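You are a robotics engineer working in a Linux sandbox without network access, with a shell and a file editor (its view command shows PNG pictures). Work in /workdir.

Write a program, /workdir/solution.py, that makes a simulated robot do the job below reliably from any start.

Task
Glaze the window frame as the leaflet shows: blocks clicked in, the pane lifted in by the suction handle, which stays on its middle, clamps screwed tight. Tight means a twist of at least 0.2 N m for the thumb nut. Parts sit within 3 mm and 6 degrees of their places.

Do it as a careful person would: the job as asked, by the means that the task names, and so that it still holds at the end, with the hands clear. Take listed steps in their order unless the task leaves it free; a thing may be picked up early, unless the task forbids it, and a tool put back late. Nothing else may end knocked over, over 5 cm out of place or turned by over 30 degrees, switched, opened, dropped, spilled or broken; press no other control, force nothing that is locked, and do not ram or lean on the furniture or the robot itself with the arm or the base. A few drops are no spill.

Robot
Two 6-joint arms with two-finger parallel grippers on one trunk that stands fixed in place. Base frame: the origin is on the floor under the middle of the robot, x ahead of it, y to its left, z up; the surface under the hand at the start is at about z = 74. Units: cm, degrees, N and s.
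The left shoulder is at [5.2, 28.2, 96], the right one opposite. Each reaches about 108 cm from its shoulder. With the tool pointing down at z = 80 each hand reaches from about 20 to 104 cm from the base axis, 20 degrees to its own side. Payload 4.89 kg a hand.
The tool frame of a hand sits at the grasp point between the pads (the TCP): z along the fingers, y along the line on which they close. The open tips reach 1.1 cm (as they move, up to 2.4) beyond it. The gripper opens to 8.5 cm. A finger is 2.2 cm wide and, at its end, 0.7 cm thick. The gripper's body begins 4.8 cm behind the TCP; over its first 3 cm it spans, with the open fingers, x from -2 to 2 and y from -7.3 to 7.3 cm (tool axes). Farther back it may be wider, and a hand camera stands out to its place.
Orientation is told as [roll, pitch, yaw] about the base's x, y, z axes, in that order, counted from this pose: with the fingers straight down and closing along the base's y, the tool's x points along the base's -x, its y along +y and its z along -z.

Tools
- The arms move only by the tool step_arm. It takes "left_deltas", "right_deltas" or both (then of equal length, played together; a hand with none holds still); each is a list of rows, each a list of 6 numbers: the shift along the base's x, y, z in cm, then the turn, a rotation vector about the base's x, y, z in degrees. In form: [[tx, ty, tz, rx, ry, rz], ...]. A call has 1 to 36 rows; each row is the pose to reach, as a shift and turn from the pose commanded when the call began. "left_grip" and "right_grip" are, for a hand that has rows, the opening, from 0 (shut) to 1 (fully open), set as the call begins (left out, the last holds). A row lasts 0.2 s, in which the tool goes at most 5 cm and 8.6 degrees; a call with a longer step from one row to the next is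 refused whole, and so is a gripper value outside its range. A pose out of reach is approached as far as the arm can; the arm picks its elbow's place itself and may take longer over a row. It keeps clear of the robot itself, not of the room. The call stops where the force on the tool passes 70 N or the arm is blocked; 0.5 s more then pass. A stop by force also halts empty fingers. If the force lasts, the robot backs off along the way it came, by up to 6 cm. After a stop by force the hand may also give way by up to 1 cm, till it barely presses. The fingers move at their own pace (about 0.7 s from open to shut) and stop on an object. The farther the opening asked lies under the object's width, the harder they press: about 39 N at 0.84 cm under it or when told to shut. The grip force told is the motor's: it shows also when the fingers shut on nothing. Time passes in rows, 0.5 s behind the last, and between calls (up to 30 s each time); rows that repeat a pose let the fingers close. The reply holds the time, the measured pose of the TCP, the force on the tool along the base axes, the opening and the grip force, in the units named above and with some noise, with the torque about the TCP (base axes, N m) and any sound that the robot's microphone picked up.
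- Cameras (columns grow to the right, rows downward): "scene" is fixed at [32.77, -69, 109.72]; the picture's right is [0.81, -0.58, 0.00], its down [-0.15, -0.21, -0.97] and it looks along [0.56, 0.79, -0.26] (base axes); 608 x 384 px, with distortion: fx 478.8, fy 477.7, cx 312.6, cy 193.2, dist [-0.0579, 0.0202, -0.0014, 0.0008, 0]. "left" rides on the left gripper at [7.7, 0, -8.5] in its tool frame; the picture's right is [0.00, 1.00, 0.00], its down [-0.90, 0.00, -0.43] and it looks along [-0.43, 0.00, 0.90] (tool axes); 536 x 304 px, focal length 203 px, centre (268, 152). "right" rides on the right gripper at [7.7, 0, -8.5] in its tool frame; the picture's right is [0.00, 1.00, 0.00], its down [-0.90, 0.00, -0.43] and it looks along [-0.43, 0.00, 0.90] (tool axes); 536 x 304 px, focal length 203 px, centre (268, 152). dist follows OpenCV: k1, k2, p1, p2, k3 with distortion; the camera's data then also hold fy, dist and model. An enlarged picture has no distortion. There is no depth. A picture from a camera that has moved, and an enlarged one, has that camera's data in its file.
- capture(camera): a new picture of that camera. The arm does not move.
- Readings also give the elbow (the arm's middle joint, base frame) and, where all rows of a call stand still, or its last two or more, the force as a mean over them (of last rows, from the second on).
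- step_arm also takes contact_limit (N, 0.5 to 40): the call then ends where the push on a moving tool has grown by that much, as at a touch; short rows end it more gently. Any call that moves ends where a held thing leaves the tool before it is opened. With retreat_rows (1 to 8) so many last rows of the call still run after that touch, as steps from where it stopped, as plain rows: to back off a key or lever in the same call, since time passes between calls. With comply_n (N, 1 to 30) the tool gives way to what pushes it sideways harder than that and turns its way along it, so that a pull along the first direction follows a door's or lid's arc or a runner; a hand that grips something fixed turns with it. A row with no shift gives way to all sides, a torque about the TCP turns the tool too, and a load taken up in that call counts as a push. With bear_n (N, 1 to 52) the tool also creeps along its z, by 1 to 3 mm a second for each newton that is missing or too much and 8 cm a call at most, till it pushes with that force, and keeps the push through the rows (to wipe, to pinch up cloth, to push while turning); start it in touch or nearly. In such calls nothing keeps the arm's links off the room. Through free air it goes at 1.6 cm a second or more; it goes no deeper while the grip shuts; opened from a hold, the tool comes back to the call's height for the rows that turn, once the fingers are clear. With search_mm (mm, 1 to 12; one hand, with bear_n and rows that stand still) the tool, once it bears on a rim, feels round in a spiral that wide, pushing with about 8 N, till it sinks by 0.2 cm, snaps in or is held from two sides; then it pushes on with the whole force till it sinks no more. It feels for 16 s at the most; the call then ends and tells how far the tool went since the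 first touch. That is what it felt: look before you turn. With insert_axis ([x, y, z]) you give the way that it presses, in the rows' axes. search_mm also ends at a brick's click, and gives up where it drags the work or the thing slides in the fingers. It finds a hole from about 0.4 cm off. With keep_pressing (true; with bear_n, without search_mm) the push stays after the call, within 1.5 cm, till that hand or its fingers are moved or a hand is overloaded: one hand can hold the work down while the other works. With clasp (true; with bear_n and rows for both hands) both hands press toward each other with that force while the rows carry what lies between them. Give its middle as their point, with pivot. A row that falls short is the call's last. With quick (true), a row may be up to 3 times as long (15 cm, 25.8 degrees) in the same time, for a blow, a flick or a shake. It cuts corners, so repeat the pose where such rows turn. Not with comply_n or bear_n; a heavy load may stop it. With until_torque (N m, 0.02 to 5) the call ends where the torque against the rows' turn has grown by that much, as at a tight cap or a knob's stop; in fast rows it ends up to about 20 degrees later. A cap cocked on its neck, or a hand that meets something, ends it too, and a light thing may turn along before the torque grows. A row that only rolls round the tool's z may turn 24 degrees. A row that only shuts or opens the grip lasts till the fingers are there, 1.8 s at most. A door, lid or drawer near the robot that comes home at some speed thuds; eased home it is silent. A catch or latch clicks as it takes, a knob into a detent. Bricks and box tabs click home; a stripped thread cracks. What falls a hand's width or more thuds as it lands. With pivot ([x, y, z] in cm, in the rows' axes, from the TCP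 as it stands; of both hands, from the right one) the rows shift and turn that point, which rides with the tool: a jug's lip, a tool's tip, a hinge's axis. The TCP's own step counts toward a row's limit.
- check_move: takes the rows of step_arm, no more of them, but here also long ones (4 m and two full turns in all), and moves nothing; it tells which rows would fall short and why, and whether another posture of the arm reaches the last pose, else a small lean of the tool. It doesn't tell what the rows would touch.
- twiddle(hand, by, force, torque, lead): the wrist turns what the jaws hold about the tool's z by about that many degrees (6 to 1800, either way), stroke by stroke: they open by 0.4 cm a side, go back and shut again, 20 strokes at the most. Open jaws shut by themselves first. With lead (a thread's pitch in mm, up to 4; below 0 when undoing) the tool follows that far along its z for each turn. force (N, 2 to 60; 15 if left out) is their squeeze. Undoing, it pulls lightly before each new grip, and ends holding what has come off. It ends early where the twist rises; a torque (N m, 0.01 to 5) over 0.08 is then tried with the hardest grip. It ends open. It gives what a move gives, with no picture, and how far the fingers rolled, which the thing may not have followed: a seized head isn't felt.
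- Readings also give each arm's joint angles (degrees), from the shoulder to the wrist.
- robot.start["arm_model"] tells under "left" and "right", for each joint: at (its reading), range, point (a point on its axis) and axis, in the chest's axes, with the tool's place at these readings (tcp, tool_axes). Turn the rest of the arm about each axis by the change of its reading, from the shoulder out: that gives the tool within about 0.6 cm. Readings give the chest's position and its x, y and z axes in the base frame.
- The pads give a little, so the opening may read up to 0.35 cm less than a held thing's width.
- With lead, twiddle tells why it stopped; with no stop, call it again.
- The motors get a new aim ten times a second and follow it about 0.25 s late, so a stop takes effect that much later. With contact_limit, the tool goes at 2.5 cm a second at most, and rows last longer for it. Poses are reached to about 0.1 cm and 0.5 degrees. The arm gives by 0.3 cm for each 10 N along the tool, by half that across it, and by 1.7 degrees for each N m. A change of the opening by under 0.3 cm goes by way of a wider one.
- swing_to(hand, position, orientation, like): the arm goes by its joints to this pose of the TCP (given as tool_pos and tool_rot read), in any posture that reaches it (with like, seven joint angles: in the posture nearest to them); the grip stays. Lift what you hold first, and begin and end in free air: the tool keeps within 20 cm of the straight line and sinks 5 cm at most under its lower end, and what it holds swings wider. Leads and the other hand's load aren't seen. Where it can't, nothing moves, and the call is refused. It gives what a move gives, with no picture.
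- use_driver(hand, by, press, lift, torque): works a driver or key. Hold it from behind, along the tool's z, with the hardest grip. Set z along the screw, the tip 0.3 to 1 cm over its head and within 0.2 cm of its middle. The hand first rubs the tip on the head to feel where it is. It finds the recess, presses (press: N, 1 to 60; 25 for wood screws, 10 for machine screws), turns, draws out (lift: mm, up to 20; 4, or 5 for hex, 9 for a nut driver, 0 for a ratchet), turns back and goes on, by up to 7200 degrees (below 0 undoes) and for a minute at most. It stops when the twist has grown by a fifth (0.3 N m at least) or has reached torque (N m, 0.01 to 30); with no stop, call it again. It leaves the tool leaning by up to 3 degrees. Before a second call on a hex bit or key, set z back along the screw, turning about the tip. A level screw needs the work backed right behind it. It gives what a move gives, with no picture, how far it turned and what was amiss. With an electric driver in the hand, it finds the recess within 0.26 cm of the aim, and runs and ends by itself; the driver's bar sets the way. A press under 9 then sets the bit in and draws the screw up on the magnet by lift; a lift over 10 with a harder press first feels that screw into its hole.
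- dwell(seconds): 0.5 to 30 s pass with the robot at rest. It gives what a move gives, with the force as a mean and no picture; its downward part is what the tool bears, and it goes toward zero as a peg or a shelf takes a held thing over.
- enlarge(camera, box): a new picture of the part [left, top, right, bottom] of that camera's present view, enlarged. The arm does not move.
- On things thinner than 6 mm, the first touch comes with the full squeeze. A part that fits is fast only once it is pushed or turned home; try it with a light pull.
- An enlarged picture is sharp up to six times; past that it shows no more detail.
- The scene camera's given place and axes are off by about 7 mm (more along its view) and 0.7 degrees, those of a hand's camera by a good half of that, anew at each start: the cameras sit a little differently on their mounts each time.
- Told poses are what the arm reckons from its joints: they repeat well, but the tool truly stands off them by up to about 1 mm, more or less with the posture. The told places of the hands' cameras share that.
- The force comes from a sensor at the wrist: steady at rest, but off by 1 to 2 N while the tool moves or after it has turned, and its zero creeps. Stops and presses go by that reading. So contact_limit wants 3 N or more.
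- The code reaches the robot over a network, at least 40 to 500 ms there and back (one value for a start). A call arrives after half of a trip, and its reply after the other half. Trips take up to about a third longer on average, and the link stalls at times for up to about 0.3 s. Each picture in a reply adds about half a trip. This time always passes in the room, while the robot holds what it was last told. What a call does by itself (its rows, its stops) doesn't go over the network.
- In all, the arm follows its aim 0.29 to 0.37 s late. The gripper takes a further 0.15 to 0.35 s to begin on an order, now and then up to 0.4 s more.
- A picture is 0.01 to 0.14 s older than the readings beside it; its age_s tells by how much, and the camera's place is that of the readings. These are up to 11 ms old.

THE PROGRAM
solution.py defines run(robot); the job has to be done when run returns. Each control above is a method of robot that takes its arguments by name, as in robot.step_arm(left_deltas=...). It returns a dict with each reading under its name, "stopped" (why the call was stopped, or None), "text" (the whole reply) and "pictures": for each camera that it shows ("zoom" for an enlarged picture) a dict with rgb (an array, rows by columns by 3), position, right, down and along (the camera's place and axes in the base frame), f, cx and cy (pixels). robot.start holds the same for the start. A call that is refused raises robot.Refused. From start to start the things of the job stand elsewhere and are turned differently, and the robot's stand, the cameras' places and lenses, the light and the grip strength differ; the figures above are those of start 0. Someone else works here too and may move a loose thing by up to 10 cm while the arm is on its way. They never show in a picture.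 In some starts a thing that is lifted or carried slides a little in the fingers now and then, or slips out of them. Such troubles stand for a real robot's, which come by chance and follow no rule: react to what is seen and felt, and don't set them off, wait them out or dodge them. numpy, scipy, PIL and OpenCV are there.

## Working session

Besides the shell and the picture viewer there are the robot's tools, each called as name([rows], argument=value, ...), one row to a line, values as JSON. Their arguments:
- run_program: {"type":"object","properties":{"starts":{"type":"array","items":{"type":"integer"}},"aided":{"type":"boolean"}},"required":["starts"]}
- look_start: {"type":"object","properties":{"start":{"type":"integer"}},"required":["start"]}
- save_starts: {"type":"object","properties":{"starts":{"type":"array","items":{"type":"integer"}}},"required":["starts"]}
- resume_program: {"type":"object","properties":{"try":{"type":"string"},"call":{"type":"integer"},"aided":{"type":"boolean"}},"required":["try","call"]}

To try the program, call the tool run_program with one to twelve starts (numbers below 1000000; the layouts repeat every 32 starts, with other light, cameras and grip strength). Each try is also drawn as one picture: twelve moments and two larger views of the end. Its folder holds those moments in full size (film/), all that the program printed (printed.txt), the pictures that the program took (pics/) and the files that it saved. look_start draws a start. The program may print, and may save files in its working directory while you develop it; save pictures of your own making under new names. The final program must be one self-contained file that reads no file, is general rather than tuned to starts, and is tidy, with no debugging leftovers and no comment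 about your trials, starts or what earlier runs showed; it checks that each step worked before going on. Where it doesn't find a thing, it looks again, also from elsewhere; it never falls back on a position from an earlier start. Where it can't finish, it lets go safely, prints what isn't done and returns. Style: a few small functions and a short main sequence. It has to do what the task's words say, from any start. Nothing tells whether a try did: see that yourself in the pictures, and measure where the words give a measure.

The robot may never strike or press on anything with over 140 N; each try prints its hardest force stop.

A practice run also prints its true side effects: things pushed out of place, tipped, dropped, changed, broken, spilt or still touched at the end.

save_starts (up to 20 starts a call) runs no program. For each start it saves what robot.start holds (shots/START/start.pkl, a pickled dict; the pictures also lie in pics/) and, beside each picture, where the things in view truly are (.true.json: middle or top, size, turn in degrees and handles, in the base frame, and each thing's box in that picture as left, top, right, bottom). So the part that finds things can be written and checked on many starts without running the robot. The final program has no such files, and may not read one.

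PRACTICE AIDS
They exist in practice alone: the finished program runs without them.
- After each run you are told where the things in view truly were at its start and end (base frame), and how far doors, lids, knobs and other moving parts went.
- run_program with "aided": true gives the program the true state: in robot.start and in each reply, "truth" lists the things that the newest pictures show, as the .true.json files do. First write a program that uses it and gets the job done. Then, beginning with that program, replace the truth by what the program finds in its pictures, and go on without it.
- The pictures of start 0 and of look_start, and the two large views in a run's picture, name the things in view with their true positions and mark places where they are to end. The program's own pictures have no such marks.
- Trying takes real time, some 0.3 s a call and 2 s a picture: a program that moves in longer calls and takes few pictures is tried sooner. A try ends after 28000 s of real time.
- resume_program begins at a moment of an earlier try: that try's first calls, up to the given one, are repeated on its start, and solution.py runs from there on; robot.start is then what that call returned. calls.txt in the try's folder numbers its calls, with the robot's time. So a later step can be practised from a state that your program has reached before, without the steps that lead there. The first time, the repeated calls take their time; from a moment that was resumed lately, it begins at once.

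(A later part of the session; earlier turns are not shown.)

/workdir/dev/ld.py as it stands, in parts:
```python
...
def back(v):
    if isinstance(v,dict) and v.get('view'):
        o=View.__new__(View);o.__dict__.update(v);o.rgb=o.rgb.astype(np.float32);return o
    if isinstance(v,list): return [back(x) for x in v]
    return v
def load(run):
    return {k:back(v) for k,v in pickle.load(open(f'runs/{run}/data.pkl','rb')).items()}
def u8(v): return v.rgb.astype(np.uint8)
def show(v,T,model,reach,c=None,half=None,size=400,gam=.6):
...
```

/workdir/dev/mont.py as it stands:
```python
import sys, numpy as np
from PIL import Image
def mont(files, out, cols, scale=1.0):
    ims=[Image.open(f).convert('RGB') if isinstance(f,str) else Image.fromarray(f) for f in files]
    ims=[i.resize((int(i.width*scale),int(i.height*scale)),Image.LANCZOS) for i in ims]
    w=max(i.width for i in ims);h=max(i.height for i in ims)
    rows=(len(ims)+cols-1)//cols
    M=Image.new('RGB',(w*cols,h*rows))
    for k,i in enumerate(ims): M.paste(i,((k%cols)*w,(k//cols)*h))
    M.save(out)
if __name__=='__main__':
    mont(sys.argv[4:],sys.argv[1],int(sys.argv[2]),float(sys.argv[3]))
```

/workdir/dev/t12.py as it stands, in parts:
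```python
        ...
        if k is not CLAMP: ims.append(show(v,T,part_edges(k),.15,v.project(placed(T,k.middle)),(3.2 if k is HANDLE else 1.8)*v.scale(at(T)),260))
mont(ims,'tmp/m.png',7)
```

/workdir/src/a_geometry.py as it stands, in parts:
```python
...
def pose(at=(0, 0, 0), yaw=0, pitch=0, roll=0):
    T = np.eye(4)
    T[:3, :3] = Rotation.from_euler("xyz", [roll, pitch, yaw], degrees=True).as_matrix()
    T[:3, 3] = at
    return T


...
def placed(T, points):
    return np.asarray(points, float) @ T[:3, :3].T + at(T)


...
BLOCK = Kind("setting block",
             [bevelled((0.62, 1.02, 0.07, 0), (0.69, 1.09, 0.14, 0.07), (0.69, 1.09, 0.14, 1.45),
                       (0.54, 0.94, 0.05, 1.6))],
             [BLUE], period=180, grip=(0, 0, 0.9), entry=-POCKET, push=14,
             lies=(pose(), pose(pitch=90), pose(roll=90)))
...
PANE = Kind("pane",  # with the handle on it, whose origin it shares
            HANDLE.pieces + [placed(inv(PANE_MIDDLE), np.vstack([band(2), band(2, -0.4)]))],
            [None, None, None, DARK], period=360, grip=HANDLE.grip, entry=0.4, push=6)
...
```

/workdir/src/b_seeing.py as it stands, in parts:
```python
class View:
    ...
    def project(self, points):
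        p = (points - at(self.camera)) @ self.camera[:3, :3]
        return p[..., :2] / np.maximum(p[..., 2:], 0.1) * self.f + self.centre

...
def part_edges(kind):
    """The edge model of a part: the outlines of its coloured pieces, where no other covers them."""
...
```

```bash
    trace('  TRUTH', tag, kind.name, 'est-true', mid - t['centre'], 'dyaw', dy, 'tilt est/true', tilt(T), t['tilt'], t['centre'])
class Spy:
    def __init__(s, robot):
        s.r = robot; s.start = robot.start; s.Refused = robot.Refused
        SPY['log'] = open('trace.txt', 'w'); s.f = open('views.pkl', 'wb')
        old = Hand.view
        def view(h, pic):
            v = old(h, pic)
            pickle.dump(dict(v.__dict__, rgb=pic['rgb'], view=1, hand=h.pose, side=h.side, held=h.held, width=h.width, truth=SPY['truth']), s.f); s.f.flush()
            return v
        Hand.view = view
    def step_arm(s, **k):
        SPY['calls'] += 1
        SPY['opts'] = ' '.join(f'{a}={np.round(b, 2)}' if 'deltas' not in a else f'n={len(b)}' for a, b in k.items() if not isinstance(b, bool))
        return s.r.step_arm(**k)
    def pic(s, r):
        SPY['calls'] += 1; SPY['n'] += 1; SPY['truth'] = r.get('truth'); return r
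    def capture(s, **k): return s.pic(s.r.capture(**k))
    def enlarge(s, **k): return s.pic(s.r.enlarge(**k))
    def done(s, bench): print('clock', SPY['clock'], 'calls', SPY['calls'], 'pics', SPY['n'], 'cpu', round(time.process_time()))
EOF
python3 - <<'EOF'
s=open('/workdir/src/a_geometry.py').read()
s=s.replace("from itertools import product","from functools import cache\nfrom itertools import pairwise, product").replace("from scipy.spatial import cKDTree\n","")
s=s.replace('''def outline(''','''def filled(corners):
    """Points on the lines between a solid's corners."""
    few = corners[::len(corners) // 40 + 1]
    return np.vstack([corners] + [(s * few[:, None] + (1 - s) * few).reshape(-1, 3) for s in (0.2, 0.4)])


def outline(''')
s=s.replace("# The frame's origin lies","NOMINAL_TABLE = 74  # its true height is felt\n\n# The frame's origin lies")
open('/workdir/src/a_geometry.py','w').write(s)
EOF
cat > dev/build.sh <<'EOF'
cd /workdir
if [ "$1" = final ]; then cat src/[a-f]_*.py | grep -v '# DEV' > solution.py; else cat src/[a-f]_*.py dev/spy.py > solution.py; fi
cat src/[a-f]_*.py dev/spy.py > dev/sol.py
python3 -c "import solution" && wc -l solution.py
EOF
sed -i 's/from solution import/from sol import/' dev/ld.py
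sh dev/build.sh
cat > dev/t14.py <<'EOF'
# offline planner test on the true layouts
from ld import *
import types
KINDS={k.name:k for k in(BLOCK,CLAMP,NUT,HANDLE)}
LEAF={0:(105.1,22.7,-8),1:(105,-6.5,15),2:(101,12,2.5),3:(105.5,3,11),5:(105.9,21,-5),6:(108,-17,-9)}
def mk(s):
    r=types.SimpleNamespace(start=pickle.load(open(f'shots/{s}/start.pkl','rb')))
    b=Bench(r);TR=truths(s)
    p=[t for t in TR if 'pane' in t['name']][0]['centre']
    b.frame=pose((p[0]-4,p[1]-31.3,77.8));b.stand=pose((p[0],p[1]-.3,78.9))
    x,y,a=LEAF.get(s,(b.frame[0,3]+22,b.frame[1,3]+5,0));b.leaflet=pose((x,y,74),a)
    b.parts=[Part(PANE,b.stand@PANE_MIDDLE)]
    for t in TR:
        k=KINDS.get(t['name'])
        if k: b.parts.append(Part(k,pose(t['centre'],t['yaw']-(0 if k is HANDLE else 90))@pose(-k.middle)))
    return b
steps = [(BLOCK, p) for p in POCKETS]+[(HANDLE, None), (PANE, raised(PANE_MIDDLE, RIM))]+[(CLAMP, raised(s, RIM)) for s in STUDS]+[(NUT, raised(s, NUT_SEAT)) for s in STUDS]
def sim(b):
    out=[];tm=0
    for k,site in steps:
        goal=b.loose(PANE)[0].pose if k is HANDLE else b.frame@site
        for i in range(4):
            t=time.time()
            try: g,T,fin=plan(b,k,goal)
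            except Retry as e: out.append(f'FAIL({k.name} {[(at(p.pose).round(),angles(p.pose).round()) for p in b.loose(k)]})');break
            tm=max(tm,time.time()-t)
            out.append(f"{k.name.split()[-1][0]}{g.hand.side[0].upper()}{angles(g.part.pose@g.hold)[1]:.0f}"+('' if fin else '>'))
            g.part.pose=T;g.part.fitted=fin
            if fin:break
    return ' '.join(out).replace('-0','0'),round(tm,1)
if __name__=='__main__':
    for s in range(16):
        b=mk(s);print(s,at(b.frame)[:2],*sim(b),flush=True)
EOF
python3 dev/t14.py
```

```text
1050 solution.py
0 [80.5 10. ] bL0 bL0 bR0 bR0 hL0 pL0 cR0> cL0 cR-20 cR-10 cR-25 nL0 nR-25 nR0 nR0 6.4
1 [80.5  0. ] bL0 bR0 bR0 bR0 hL0 pL0 cR-15 cR-5 cR0 cR0 nL-5 nR-10 nR0 nR0 4.8
2 [85.5  0. ] bL-5 bR-10 bR0 bR0 hL0 pL0 cR-30 cR15 cR0 cR-40> cL0 nL-20 nR-25 nR0 nR0 11.8
3 [85.5 -5. ] bR-15 bR-5 bR0 bR0 hL0 pL10 cR-20 cR-10 cR-5> cR0 cR-30> cR0 nR-30 nR-20 nR0 nR0 8.1
4 [80.5  0. ] bL0 bR0 bR0 bR0 hL0 pL0 cR-15 cR-5 cR0 cR0 nL-5 nR-10 nR0 nR-10 3.4
5 [85.5 10. ] bL0 bL-5 bL-5 bR0 hL0 pL0 cR0> cL-5 cR-30 cR-5 cR-5 nL-10 nL-30 nR0 nR-30 4.4
6 [ 85.5 -10. ] bR-5 bR0 bR0 bR0 hL0 pL20 cR-15 cR-10 cR-5 cR-10> cR0 nR-25 nR-15 nR0 nR-15 5.7
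7 [80.5  5. ] bL0 bL0 bR0 bR0 hL0 pL0 cR-25 cR10 cR0 cR0 nL0 nR-15 nR0 nR0 7.2
8 [ 85.5 -10. ] bR-5 bR0 bR0 bR0 hL0 pL20 cR-15 cR-10 cR0 cR-25 nR-25 nR-15 nR0 nR0 5.9
9 [80.5  0. ] bL0 bR0 bR0 bR0 hL0 pL0 cR-15 cR-5 cR0 cR-10> cL0 nL-5 nR-10 nR0 nR-5 4.7
10 [80.5  0. ] bR-10 bR0 bR0 bR0 hL0 pL0 cR-15 cR5 cR0 cR-15> cL0 nL-5 nR-10 nR0 nR0 2.9
11 [80.5 -5. ] bR0 bR0 bR0 bR10 hL0 pL0 cR10 cR0 cR0 cR5 nL-10 nR-5 nR0 nR0 6.0
12 [80.5  0. ] bR-10 bR0 bR0 bR0 hL0 pL0 cR15 cR5 cR0 cR-10> cL0 nL-5 nR-10 nR0 nR0 6.1
13 [80.5 -5. ] bR0 bR0 bR0 bR0 hL0 pL0 cR-10 cR-5 cR-10 cR-20> cR0 nR-15 nR-5 nR0 nR0 3.1
14 [80.5  0. ] bL0 bR0 bR0 bR0 hL0 pL0 cR-15 cR5 cR0 cR-30 nL-5 nR-10 nR0 nR-10 2.7
15 [80.5 -5. ] bR0 bR0 bR0 bR0 hL0 pL0 cR10 cR0 cR0 cR0 nL-10 nR-5 nR0 nR0 5.9
```

run_program(starts=[1,2], aided=true)

```text
start 1: the program ran to its end; ended at 499 s after 298 calls; force stops 0; side effects: none; picture: runs/012_start1/film.png
truly, at the start (base frame, cm): black-edged pane middle [84.5, 31.3, 78.7], turned -90.0 degrees; suction handle middle [64.2, 28.0, 76.9], turned -115.0 degrees; glass clamp middle [92.2, -23.1, 74.6], turned -130.0 degrees; glass clamp middle [84.3, -28.9, 74.6], turned 65.0 degrees; glass clamp middle [83.9, -38.6, 74.6], turned 115.0 degrees; glass clamp middle [91.0, -45.3, 74.6], turned -22.0 degrees; setting block middle [71.6, -19.2, 74.8], turned 145.0 degrees; thumb nut middle [85.6, -20.6, 74.8], turned -93.0 degrees; setting block middle [62.7, -13.3, 74.8], turned -111.0 degrees; thumb nut middle [63.9, -24.5, 74.8], turned 17.0 degrees; setting block middle [75.8, -22.0, 74.8], turned -15.0 degrees; thumb nut middle [69.8, -52.5, 74.8], turned 45.0 degrees; setting block middle [69.8, -33.3, 74.8], turned -134.0 degrees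; thumb nut middle [72.3, -38.7, 74.8], turned -120.0 degrees
truly, at the end (base frame, cm): black-edged pane middle [80.5, 0.3, 78.9], turned -90.0 degrees; suction handle middle [80.5, 0.9, 81.7], turned -90.0 degrees; glass clamp middle [92.2, -23.1, 74.6], turned -130.0 degrees; glass clamp middle [84.3, -28.9, 74.6], turned 65.0 degrees; glass clamp middle [83.9, -38.6, 74.6], turned 115.0 degrees; glass clamp middle [91.0, -45.3, 74.6], turned -22.0 degrees; thumb nut middle [85.6, -20.6, 74.8], turned -93.0 degrees; thumb nut middle [63.9, -24.5, 74.8], turned 17.0 degrees; thumb nut middle [69.8, -52.5, 74.8], turned 45.0 degrees; thumb nut middle [72.3, -38.7, 74.8], turned -120.0 degrees
Beginning this step anew: the pane does not sit right
Beginning this step anew: the pane is not where it was
Beginning this step anew: the pane is not where it was
Beginning this step anew: the pane is not where it was
Beginning this step anew: the pane is not where it was
Beginning this step anew: the pane is not where it was
Beginning this step anew: the pane is not where it was
Beginning this step anew: the pane is not where it was
Beginning this step anew: the pane is not where it was
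Beginning this step anew: the pane is not where it was
Stopped: a pane could not be fitted. Not fitted: pane, glass clamp, glass clamp, glass clamp, glass clamp, thumb nut, thumb nut, thumb nut, thumb nut.
clock 498.6 calls 298 pics 156 cpu 83

start 2: the program ran to its end; ended at 796 s after 384 calls; force stops 0; side effects: none; picture: runs/012_start2/film.png
truly, at the start (base frame, cm): black-edged pane middle [89.5, 31.3, 78.7], turned -90.0 degrees; suction handle middle [68.6, 17.8, 76.6], turned 63.0 degrees; glass clamp middle [106.8, -13.7, 74.6], turned -56.0 degrees; glass clamp middle [90.3, -34.3, 74.6], turned -127.0 degrees; glass clamp middle [94.7, -23.3, 74.6], turned -141.0 degrees; glass clamp middle [103.6, -30.9, 74.6], turned 73.0 degrees; setting block middle [86.9, -22.3, 74.8], turned 49.0 degrees; thumb nut middle [74.9, -23.2, 74.8], turned 34.0 degrees; setting block middle [80.6, -21.7, 74.8], turned -2.0 degrees; thumb nut middle [78.9, -37.5, 74.8], turned -21.0 degrees; setting block middle [67.5, -20.0, 74.8], turned 120.0 degrees; thumb nut middle [67.9, -15.3, 74.8], turned 123.0 degrees; setting block middle [77.5, -28.3, 74.8], turned -101.0 degrees; thumb nut middle [84.5, -47.2, 74.8], turned 157.0 degrees
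truly, at the end (base frame, cm): black-edged pane middle [85.4, 0.4, 78.9], turned -90.0 degrees; suction handle middle [85.4, 1.0, 81.7], turned 89.0 degrees; glass clamp middle [106.8, -13.7, 74.6], turned -56.0 degrees; glass clamp middle [90.3, -34.3, 74.6], turned -127.0 degrees; glass clamp middle [94.7, -23.3, 74.6], turned -141.0 degrees; glass clamp middle [103.6, -30.9, 74.6], turned 73.0 degrees; thumb nut middle [74.9, -23.2, 74.8], turned 34.0 degrees; thumb nut middle [78.9, -37.5, 74.8], turned -21.0 degrees; thumb nut middle [67.9, -15.3, 74.8], turned 123.0 degrees; thumb nut middle [84.5, -47.2, 74.8], turned 157.0 degrees
Beginning this step anew: the pane does not sit right
Beginning this step anew: the pane is not where it was
Beginning this step anew: the pane is not where it was
Beginning this step anew: the pane is not where it was
Beginning this step anew: the pane is not where it was
Beginning this step anew: the pane is not where it was
Beginning this step anew: the pane is not where it was
Beginning this step anew: the pane is not where it was
Beginning this step anew: the pane is not where it was
Beginning this step anew: the pane is not where it was
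Stopped: a pane could not be fitted. Not fitted: pane, glass clamp, glass clamp, glass clamp, glass clamp, thumb nut, thumb nut, thumb nut, thumb nut.
clock 795.4 calls 384 pics 187 cpu 86
```

```bash
cd /workdir; grep -v '   \. \|identify' runs/012_start1/trace.txt | head -64 | cut -c1-170; grep -n 'bear\|heard' runs/012_start2/trace.txt | cut -c1-400; grep 'sits pane\|load\|insert' runs/012_start2/trace.txt | cut -c1-170
cat >> dev/ld.py <<'EOF'
def views(run):
    f=open(f'runs/{run}/views.pkl','rb');V=[None]
    while True:
        try: V.append(back(pickle.load(f)))
        except EOFError: return V
EOF
cat > dev/pv.py <<'EOF'
from ld import *
V=views(sys.argv[1]);ids=[]
for a in sys.argv[3:]:
    ids+=list(range(int(a.split('-')[0]),int(a.split('-')[-1])+1))
ims=[cv2.putText(u8(V[i]).copy(),str(i),(5,25),0,.9,(255,255,0),2) for i in ids]
c=int(sys.argv[2]);mont(ims,'tmp/m.png',c,min(1,3/c))
EOF
```

```text
[3s c3 p1] overview [81.6  -0.   78.45] 0.83 [85.2 31.6 78.9] 0.86
[27s c15 p6] gauge left [80.52 -0.05 77.84] [0.09 0.   0.  ] [-0.38 -0.44 -0.04  0.33 -0.05 -0.12] 0.79
[57s c28 p11] gauge right [80.59 -0.03 77.79] [-0.02  0.    0.  ] [-0.27 -0.15  0.13  0.09 -0.03 -0.22] 0.77
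[82s c49 p28] PLAN setting block left [ 62.72 -13.24  74.04] [-21.17   0.     0.  ] [86.22  5.55 77.14] [0.04 0.   0.  ] True
[88s c51 p29]   TRUTH hover setting block est-true [-0.02 -0.03  0.04] dyaw -0.21 tilt est/true 0.0 0 [62.7, -13.3, 74.8]
[98s c55 p30] load [-0.07  0.01  0.01  0.08  2.5   0.12] 0.77
[98s c55 p30]   TRUTH load setting block est-true [ 0.09 -0.02  0.  ] dyaw -0.27 tilt est/true 2.71 0 [86.1, 5.6, 79.8]
[102s c57 p30] insert [0.03 0.04 0.   0.07 0.3  0.08]
[105s c60 p31] sits setting block [-0.    0.    0.    0.    0.    0.12] 0.67
[105s c60 p31]   TRUTH final setting block est-true [ 0.02 -0.05  0.04] dyaw 0.04 tilt est/true 0.0 0 [86.2, 5.6, 77.9]
[105s c60 p31] PLAN setting block right [ 69.87 -33.35  74.04] [-44.23   0.     0.  ] [86.23 -3.05 77.14] [0.04 0.   0.  ] True
[115s c63 p32]   TRUTH hover setting block est-true [ 0.05 -0.1   0.04] dyaw -0.42 tilt est/true 0.0 0 [69.8, -33.3, 74.8]
[125s c67 p33] load [ 0.01 -0.04 -0.15 -0.3   3.53  0.03] 0.78
[125s c67 p33]   TRUTH load setting block est-true [ 0.07 -0.01 -0.07] dyaw -0.89 tilt est/true 3.66 0 [86.2, -3.0, 79.8]
[129s c69 p33] insert [ 0.09 -0.01 -0.11 -0.1   0.13  0.19]
[131s c72 p34] sits setting block [0.04 0.01 0.   0.   0.   0.59] 0.67
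[131s c72 p34]   TRUTH final setting block est-true [ 0.03 -0.05  0.04] dyaw -0.96 tilt est/true 0.0 0 [86.2, -3.0, 77.9]
[131s c72 p34] PLAN setting block right [ 71.69 -19.16  74.04] [54.47  0.    0.  ] [74.82  5.55 77.14] [0.04 0.   0.  ] True
[135s c74 p35]   TRUTH hover setting block est-true [0.05 0.01 0.04] dyaw -0.34 tilt est/true 0.0 0 [71.6, -19.2, 74.8]
[144s c78 p36] load [ 0.02 -0.04 -0.19  0.01  3.24 -0.19] 0.77
[144s c78 p36]   TRUTH load setting block est-true [ 0.15 -0.08 -0.06] dyaw 0.02 tilt est/true 3.44 0 [74.7, 5.6, 79.8]
[148s c80 p36] insert [ 0.13 -0.   -0.14  0.02  0.04 -0.42]
[150s c83 p37] sits setting block [ 0.06  0.01  0.    0.    0.   -0.41] 0.67
[150s c83 p37]   TRUTH final setting block est-true [ 0.02 -0.05  0.04] dyaw 1.04 tilt est/true 0.0 0 [74.8, 5.6, 77.9]
[150s c83 p37] PLAN setting block right [ 75.84 -22.04  74.04] [74.81  0.    0.  ] [74.83 -5.05 77.14] [0.04 0.   0.  ] True
[154s c85 p38]   TRUTH hover setting block est-true [-0.01 -0.02  0.04] dyaw -0.22 tilt est/true 0.0 0 [75.8, -22.0, 74.8]
[163s c89 p39] load [ 0.09 -0.04 -0.11  0.05  3.52  0.07] 0.74
[163s c89 p39]   TRUTH load setting block est-true [ 0.16 -0.08 -0.08] dyaw -0.12 tilt est/true 3.53 0 [74.8, -5.0, 79.8]
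[167s c91 p39] insert [ 0.12 -0.03 -0.12 -0.15  0.32 -0.08]
[169s c94 p40] sits setting block [ 0.04  0.01  0.    0.    0.   -0.25] 0.67
[169s c94 p40]   TRUTH final setting block est-true [ 0.03 -0.05  0.04] dyaw 0.04 tilt est/true 0.0 0 [74.8, -5.0, 77.9]
[169s c94 p40] PLAN suction handle left [64.54 27.91 74.5 ] [69.   -0.57 -6.28] [85.2 32.6 78.9] [90.  0.  0.] True
[178s c97 p41]   TRUTH hover suction handle est-true [ 0.06 -0.    0.06] dyaw 12.4 tilt est/true 6.61 7 [64.2, 28.0, 76.9]
[188s c101 p42] pane [84.5  31.82 78.9 ] [90.09  0.    0.  ] 0.59
[188s c102 p43] load [ 0.13  0.02 -0.1   0.06 -0.23  0.11] 0.75
[188s c102 p43]   TRUTH load suction handle est-true [-0.04 -0.04  0.01] dyaw 0.01 tilt est/true 0.23 1 [85.2, 32.8, 82.6]
[195s c107 p44] sits suction handle [ 0.04 -0.02  0.    0.    0.    0.1 ] 0.97
[195s c107 p44]   TRUTH final suction handle est-true [ 0.    0.02 -0.  ] dyaw 0.09 tilt est/true 0.0 1 [84.5, 31.8, 81.5]
[195s c107 p44] PLAN pane left [84.5  31.82 78.9 ] [90.09  0.    0.  ] [80.52  0.95 79.14] [90.04  0.    0.  ] True
[197s c109 p45] pane [84.55 31.86 78.9 ] [90.14  0.    0.  ] 0.78
[197s c109 p45]   TRUTH hover pane est-true [ 0.05 -0.14 -0.  ] dyaw 0.14 tilt est/true 0.0 0 [84.5, 31.3, 78.7]
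[206s c113 p46] load [-0.21 -0.03  0.05 -0.56 -0.37 -0.28] 0.59
[206s c113 p46]   TRUTH load pane est-true [ 0.03 -0.43  0.06] dyaw -0.17 tilt est/true 0.89 1 [80.5, 0.5, 80.5]
[213s c118 p47] sits pane [-0.02 -0.4   0.    0.    0.    0.3 ] 0.61
[213s c118 p47]   TRUTH final pane est-true [ 0.02 -0.05  0.04] dyaw 0.04 tilt est/true 0.0 0 [80.5, 0.3, 78.9]
[234s c133 p57] PLAN pane left [84.55 31.86 78.9 ] [90.14  0.    0.  ] [80.52  0.95 79.14] [90.04  0.    0.  ] True
[244s c136 p58] pane [85.67 32.22 78.9 ] [92.55  0.    0.  ] 0.01
[262s c151 p68] PLAN pane left [84.55 31.86 78.9 ] [90.14  0.    0.  ] [80.52  0.95 79.14] [90.04  0.    0.  ] True
[272s c154 p69] pane [85.77 32.29 78.9 ] [92.38  0.    0.  ] 0.01
[292s c169 p79] PLAN pane left [84.55 31.86 78.9 ] [90.14  0.    0.  ] [80.52  0.95 79.14] [90.04  0.    0.  ] True
[302s c172 p80] pane [85.29 32.3  78.9 ] [89.84  0.    0.  ] 0.01
[320s c187 p90] PLAN pane left [84.55 31.86 78.9 ] [90.14  0.    0.  ] [80.52  0.95 79.14] [90.04  0.    0.  ] True
[330s c190 p91] pane [85.68 32.13 78.9 ] [92.09  0.    0.  ] 0.02
[349s c205 p101] PLAN pane left [84.55 31.86 78.9 ] [90.14  0.    0.  ] [80.52  0.95 79.14] [90.04  0.    0.  ] True
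[359s c208 p102] pane [85.44 32.19 78.9 ] [89.96  0.    0.  ] 0.01
[377s c223 p112] PLAN pane left [84.55 31.86 78.9 ] [90.14  0.    0.  ] [80.52  0.95 79.14] [90.04  0.    0.  ] True
[387s c226 p113] pane [85.69 32.21 78.9 ] [91.83  0.    0.  ] 0.01
[404s c241 p123] PLAN pane left [84.55 31.86 78.9 ] [90.14  0.    0.  ] [80.52  0.95 79.14] [90.04  0.    0.  ] True
[414s c244 p124] pane [85.4  31.94 78.9 ] [90.31  0.    0.  ] 0.01
[432s c259 p134] PLAN pane left [84.55 31.86 78.9 ] [90.14  0.    0.  ] [80.52  0.95 79.14] [90.04  0.    0.  ] True
[442s c262 p135] pane [85.57 32.23 78.9 ] [90.37  0.    0.  ] 0.01
[461s c277 p145] PLAN pane left [84.55 31.86 78.9 ] [90.14  0.    0.  ] [80.52  0.95 79.14] [90.04  0.    0.  ] True
[471s c280 p146] pane [84.99 31.92 78.9 ] [87.88  0.    0.  ] 0.01
54:[130s c62 p31]   . l [91.06, 5.64, 80.49] [0.1, -7.6, -0.1] F [-0.7, -1.3, 1.7] T [0.23, -0.2, 0.07] w 2.2 24.1 bear_n=14 search_mm=4 insert_axis=[ 0  0 -1] n=3 the left tool went since the first touch: [0.04, -0.01, -0.08] | heard: snap | stopped in row 3 (left hand): it sank and bears again, or is held from two sides; the commanded pose is now the measured one
71:[158s c74 p34]   . r [91.0, -2.96, 80.54] [0.3, -10.8, -0.4] F [1.2, -0.1, 0.9] T [0.06, 0.03, 0.01] w 2.2 23.9 bear_n=14 search_mm=4 insert_axis=[ 0  0 -1] n=3 the right tool went since the first touch: [0.03, 0.01, -0.09] | heard: snap | stopped in row 3 (right hand): it sank and bears again, or is held from two sides; the commanded pose is now the measured one
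87:[179s c85 p37]   . r [79.72, 5.65, 80.45] [-0.2, -1.8, -0.2] F [0.4, 0.3, 1.1] T [-0.08, 0.02, -0.07] w 2.2 24.4 bear_n=14 search_mm=4 insert_axis=[ 0  0 -1] n=3 the right tool went since the first touch: [0.05, 0.01, -0.08] | heard: snap | stopped in row 3 (right hand): it sank and bears again, or is held from two sides; the commanded pose is now the measured one
103:[200s c96 p40]   . r [79.63, -4.95, 80.37] [-0.2, -2.8, 0.2] F [0.0, -0.2, 1.9] T [0.06, -0.13, 0.03] w 2.2 23.6 bear_n=14 search_mm=4 insert_axis=[ 0  0 -1] n=3 the right tool went since the first touch: [0.06, 0.02, -0.1] | heard: snap | stopped in row 3 (right hand): it sank and bears again, or is held from two sides; the commanded pose is now the measured one
137:[266s c121 p47]   . l [85.48, 1.22, 83.75] [0.9, 3.1, 89.1] F [0.1, -2.7, 2.1] T [-0.04, -0.06, -0.04] w 1.8 23.8 bear_n=6 search_mm=4 insert_axis=[ 0  0 -1] n=3 the left tool went since the first touch: [-0.09, -0.28, -0.21]
[125s c60 p31] load [ 0.02  0.03 -0.11 -0.07  2.29  0.06] 0.74
[125s c60 p31]   TRUTH load setting block est-true [ 0.11  0.04 -0.11] dyaw -0.59 tilt est/true 2.24 1 [91.1, 5.7, 79.9]
[130s c62 p31]   . l [91.06, 5.64, 80.49] [0.1, -7.6, -0.1] F [-0.7, -1.3, 1.7] T [0.23, -0.2, 0.07] w 2.2 24.1 bear_n=14 search_mm=4 insert_axis=[ 0  0 -1] n=3 the left 
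[130s c62 p31] insert [ 0.16 -0.02 -0.12  0.02 -0.31 -0.1 ]
[154s c72 p34] load [ 0.05 -0.05 -0.   -0.04  0.79  0.15] 0.78
[154s c72 p34]   TRUTH load setting block est-true [0.12 0.06 0.04] dyaw 0.3 tilt est/true 0.83 1 [91.1, -3.0, 79.8]
[158s c74 p34]   . r [91.0, -2.96, 80.54] [0.3, -10.8, -0.4] F [1.2, -0.1, 0.9] T [0.06, 0.03, 0.01] w 2.2 23.9 bear_n=14 search_mm=4 insert_axis=[ 0  0 -1] n=3 the right
[158s c74 p34] insert [ 0.15 -0.02 -0.02  0.23 -0.01 -0.27]
[174s c83 p37] load [ 0.   -0.07 -0.04  0.22  1.92  0.13] 0.71
[174s c83 p37]   TRUTH load setting block est-true [0.03 0.05 0.05] dyaw 0.03 tilt est/true 1.95 0 [79.8, 5.6, 79.7]
[179s c85 p37]   . r [79.72, 5.65, 80.45] [-0.2, -1.8, -0.2] F [0.4, 0.3, 1.1] T [-0.08, 0.02, -0.07] w 2.2 24.4 bear_n=14 search_mm=4 insert_axis=[ 0  0 -1] n=3 the righ
[179s c85 p37] insert [ 0.06 -0.05 -0.01  0.02  0.12 -0.15]
[195s c94 p40] load [ 0.11 -0.05 -0.07  0.16  2.65 -0.03] 0.68
[195s c94 p40]   TRUTH load setting block est-true [ 0.13 -0.01 -0.03] dyaw -0.02 tilt est/true 2.66 1 [79.9, -4.9, 79.8]
[200s c96 p40]   . r [79.63, -4.95, 80.37] [-0.2, -2.8, 0.2] F [0.0, -0.2, 1.9] T [0.06, -0.13, 0.03] w 2.2 23.6 bear_n=14 search_mm=4 insert_axis=[ 0  0 -1] n=3 the righ
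[200s c96 p40] insert [ 0.13 -0.03 -0.11 -0.04 -0.16  0.1 ]
[224s c107 p44] load [-0.05  0.04 -0.04 -0.16  0.5   0.63] 0.78
[224s c107 p44]   TRUTH load suction handle est-true [-0.06  0.08  0.04] dyaw 1.03 tilt est/true 0.65 0 [90.1, 32.1, 82.6]
[244s c118 p47] load [-0.25  0.02 -0.07 -0.74 -1.74 -0.19] 0.55
[244s c118 p47]   TRUTH load pane est-true [-0.01 -0.37  0.  ] dyaw -0.29 tilt est/true 1.6 0 [85.4, 0.5, 80.4]
[266s c121 p47]   . l [85.48, 1.22, 83.75] [0.9, 3.1, 89.1] F [0.1, -2.7, 2.1] T [-0.04, -0.06, -0.04] w 1.8 23.8 bear_n=6 search_mm=4 insert_axis=[ 0  0 -1] n=3 the left
[266s c121 p47] insert [-0.13 -0.37  0.06 -1.36  0.16 -1.18]
[269s c124 p48] sits pane [-0.12 -0.44  0.    0.    0.    0.06] 0.57
```

```bash
cd /workdir; cat > dev/t15.py <<'EOF'
from ld import *
V=views('012_start1');ims=[]
for i,T in((42,pose((84.5,32,78.9),90)),(45,pose((84.5,32,78.9),90)),(46,pose((80.5,1.2,80.7),90)),(47,pose((80.5,1,79.1),90))):
    ims.append(show(V[i],T,part_edges(PANE),.5,np.array([268,152]),200,600))
for i in(30,33):
    v=V[i];T=v.hand@v.held
    ims.append(show(v,T,part_edges(BLOCK),.2,v.project(placed(T,BLOCK.middle)),120,600))
mont(ims,'tmp/m.png',3)
EOF
python3 dev/t15.py; sed -n '120,142p' runs/012_start2/trace.txt | cut -c1-330
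```

```text
[226s c108 p44]   . l [89.5, 31.99, 83.87] [0.3, -0.6, 89.4] F [1.0, 1.4, -0.2] T [-0.2, 0.15, -0.04] w 1.8 23.9 n=2 
[228s c109 p44]   . l [89.54, 32.02, 83.5] [0.1, -0.4, 89.4] F [0.2, 0.4, 0.4] T [-0.12, -0.08, 0.0] w 1.8 24.0 contact_limit=8 n=7 stopped in row 7 (left hand): the force on the tool changed by as much as was asked; the commanded pose now lies on the row's line, as far along as the tool got
[230s c110 p44]   . l [89.49, 31.94, 83.5] [0.1, -0.4, 89.4] F [-0.4, 0.4, -0.1] T [-0.06, -0.06, 0.0] w 2.88 0.1 n=1 left_grip=0.34 
[231s c111 p44]   . l [89.51, 31.94, 87.0] [0.1, -0.4, 89.4] F [-0.2, 0.0, -1.0] T [-0.01, -0.04, -0.04] w 2.88 0.0 n=2 
[231s c112 p45] sits suction handle [-0.    0.04  0.    0.    0.   -0.8 ] 0.94
[231s c112 p45]   TRUTH final suction handle est-true [-0.01  0.07 -0.  ] dyaw 1.02 tilt est/true 0.0 0 [89.5, 31.9, 81.5]
[231s c112 p45] PLAN pane left [89.49 31.97 78.9 ] [90.02  0.    0.  ] [85.51  1.09 79.13] [90.07  0.    0.  ] True
[234s c113 p45]   . l [89.53, 32.02, 86.81] [0.1, -0.4, 89.9] F [-0.4, 0.2, -0.2] T [-0.04, -0.08, 0.0] w 3.28 0.1 n=5 left_grip=0.39 
[234s c114 p46] pane [89.53 31.99 78.9 ] [89.98  0.    0.  ] 0.8
[234s c114 p46]   TRUTH hover pane est-true [ 0.03 -0.01 -0.  ] dyaw -0.02 tilt est/true 0.0 0 [89.5, 31.3, 78.7]
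[237s c115 p46]   . l [89.52, 31.94, 83.48] [0.2, 0.0, 89.9] F [0.5, -0.1, 0.3] T [0.01, 0.08, -0.02] w 3.28 0.1 contact_limit=8 n=3 
[239s c116 p46]   . l [89.53, 31.94, 83.51] [-0.3, 0.2, 89.9] F [0.7, -0.6, 0.5] T [0.04, -0.01, -0.03] w 1.8 23.7 n=1 left_grip=0.0 
[244s c117 p46]   . l [85.44, 1.09, 85.2] [0.3, 0.2, 89.9] F [0.3, -0.1, -2.9] T [0.01, 0.05, -0.01] w 1.8 23.8 n=20 
[244s c118 p47] load [-0.25  0.02 -0.07 -0.74 -1.74 -0.19] 0.55
[244s c118 p47]   TRUTH load pane est-true [-0.01 -0.37  0.  ] dyaw -0.29 tilt est/true 1.6 0 [85.4, 0.5, 80.4]
[246s c119 p47]   . l [85.65, 1.52, 84.49] [0.8, 1.6, 90.4] F [0.1, -0.4, -3.6] T [0.07, 0.0, -0.01] w 1.8 23.5 n=2 
[248s c120 p47]   . l [85.56, 1.47, 83.97] [0.7, 1.3, 90.3] F [0.4, 0.6, -1.4] T [0.06, -0.03, -0.01] w 1.8 23.1 contact_limit=6 n=10 stopped in row 8 (left hand): the force on the tool changed by as much as was asked; the commanded pose now lies on the row's line, as far along as the tool got
[266s c121 p47]   . l [85.48, 1.22, 83.75] [0.9, 3.1, 89.1] F [0.1, -2.7, 2.1] T [-0.04, -0.06, -0.04] w 1.8 23.8 bear_n=6 search_mm=4 insert_axis=[ 0  0 -1] n=3 the left tool went since the first touch: [-0.09, -0.28, -0.21]
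[266s c121 p47] insert [-0.13 -0.37  0.06 -1.36  0.16 -1.18]
[268s c122 p47]   . l [85.49, 1.22, 83.77] [0.9, 2.9, 89.1] F [-0.1, 0.3, -0.4] T [-0.04, -0.01, -0.01] w 2.88 0.1 n=1 left_grip=0.34 
[269s c123 p47]   . l [85.52, 1.33, 86.97] [0.9, 2.9, 89.1] F [0.1, 0.6, -0.6] T [-0.09, 0.02, -0.02] w 2.88 0.0 n=2 
[269s c124 p48] sits pane [-0.12 -0.44  0.    0.    0.    0.06] 0.57
[269s c124 p48]   TRUTH final pane est-true [ 0.11 -0.01  0.03] dyaw 0.07 tilt est/true 0.0 0 [85.4, 0.4, 78.9]
```

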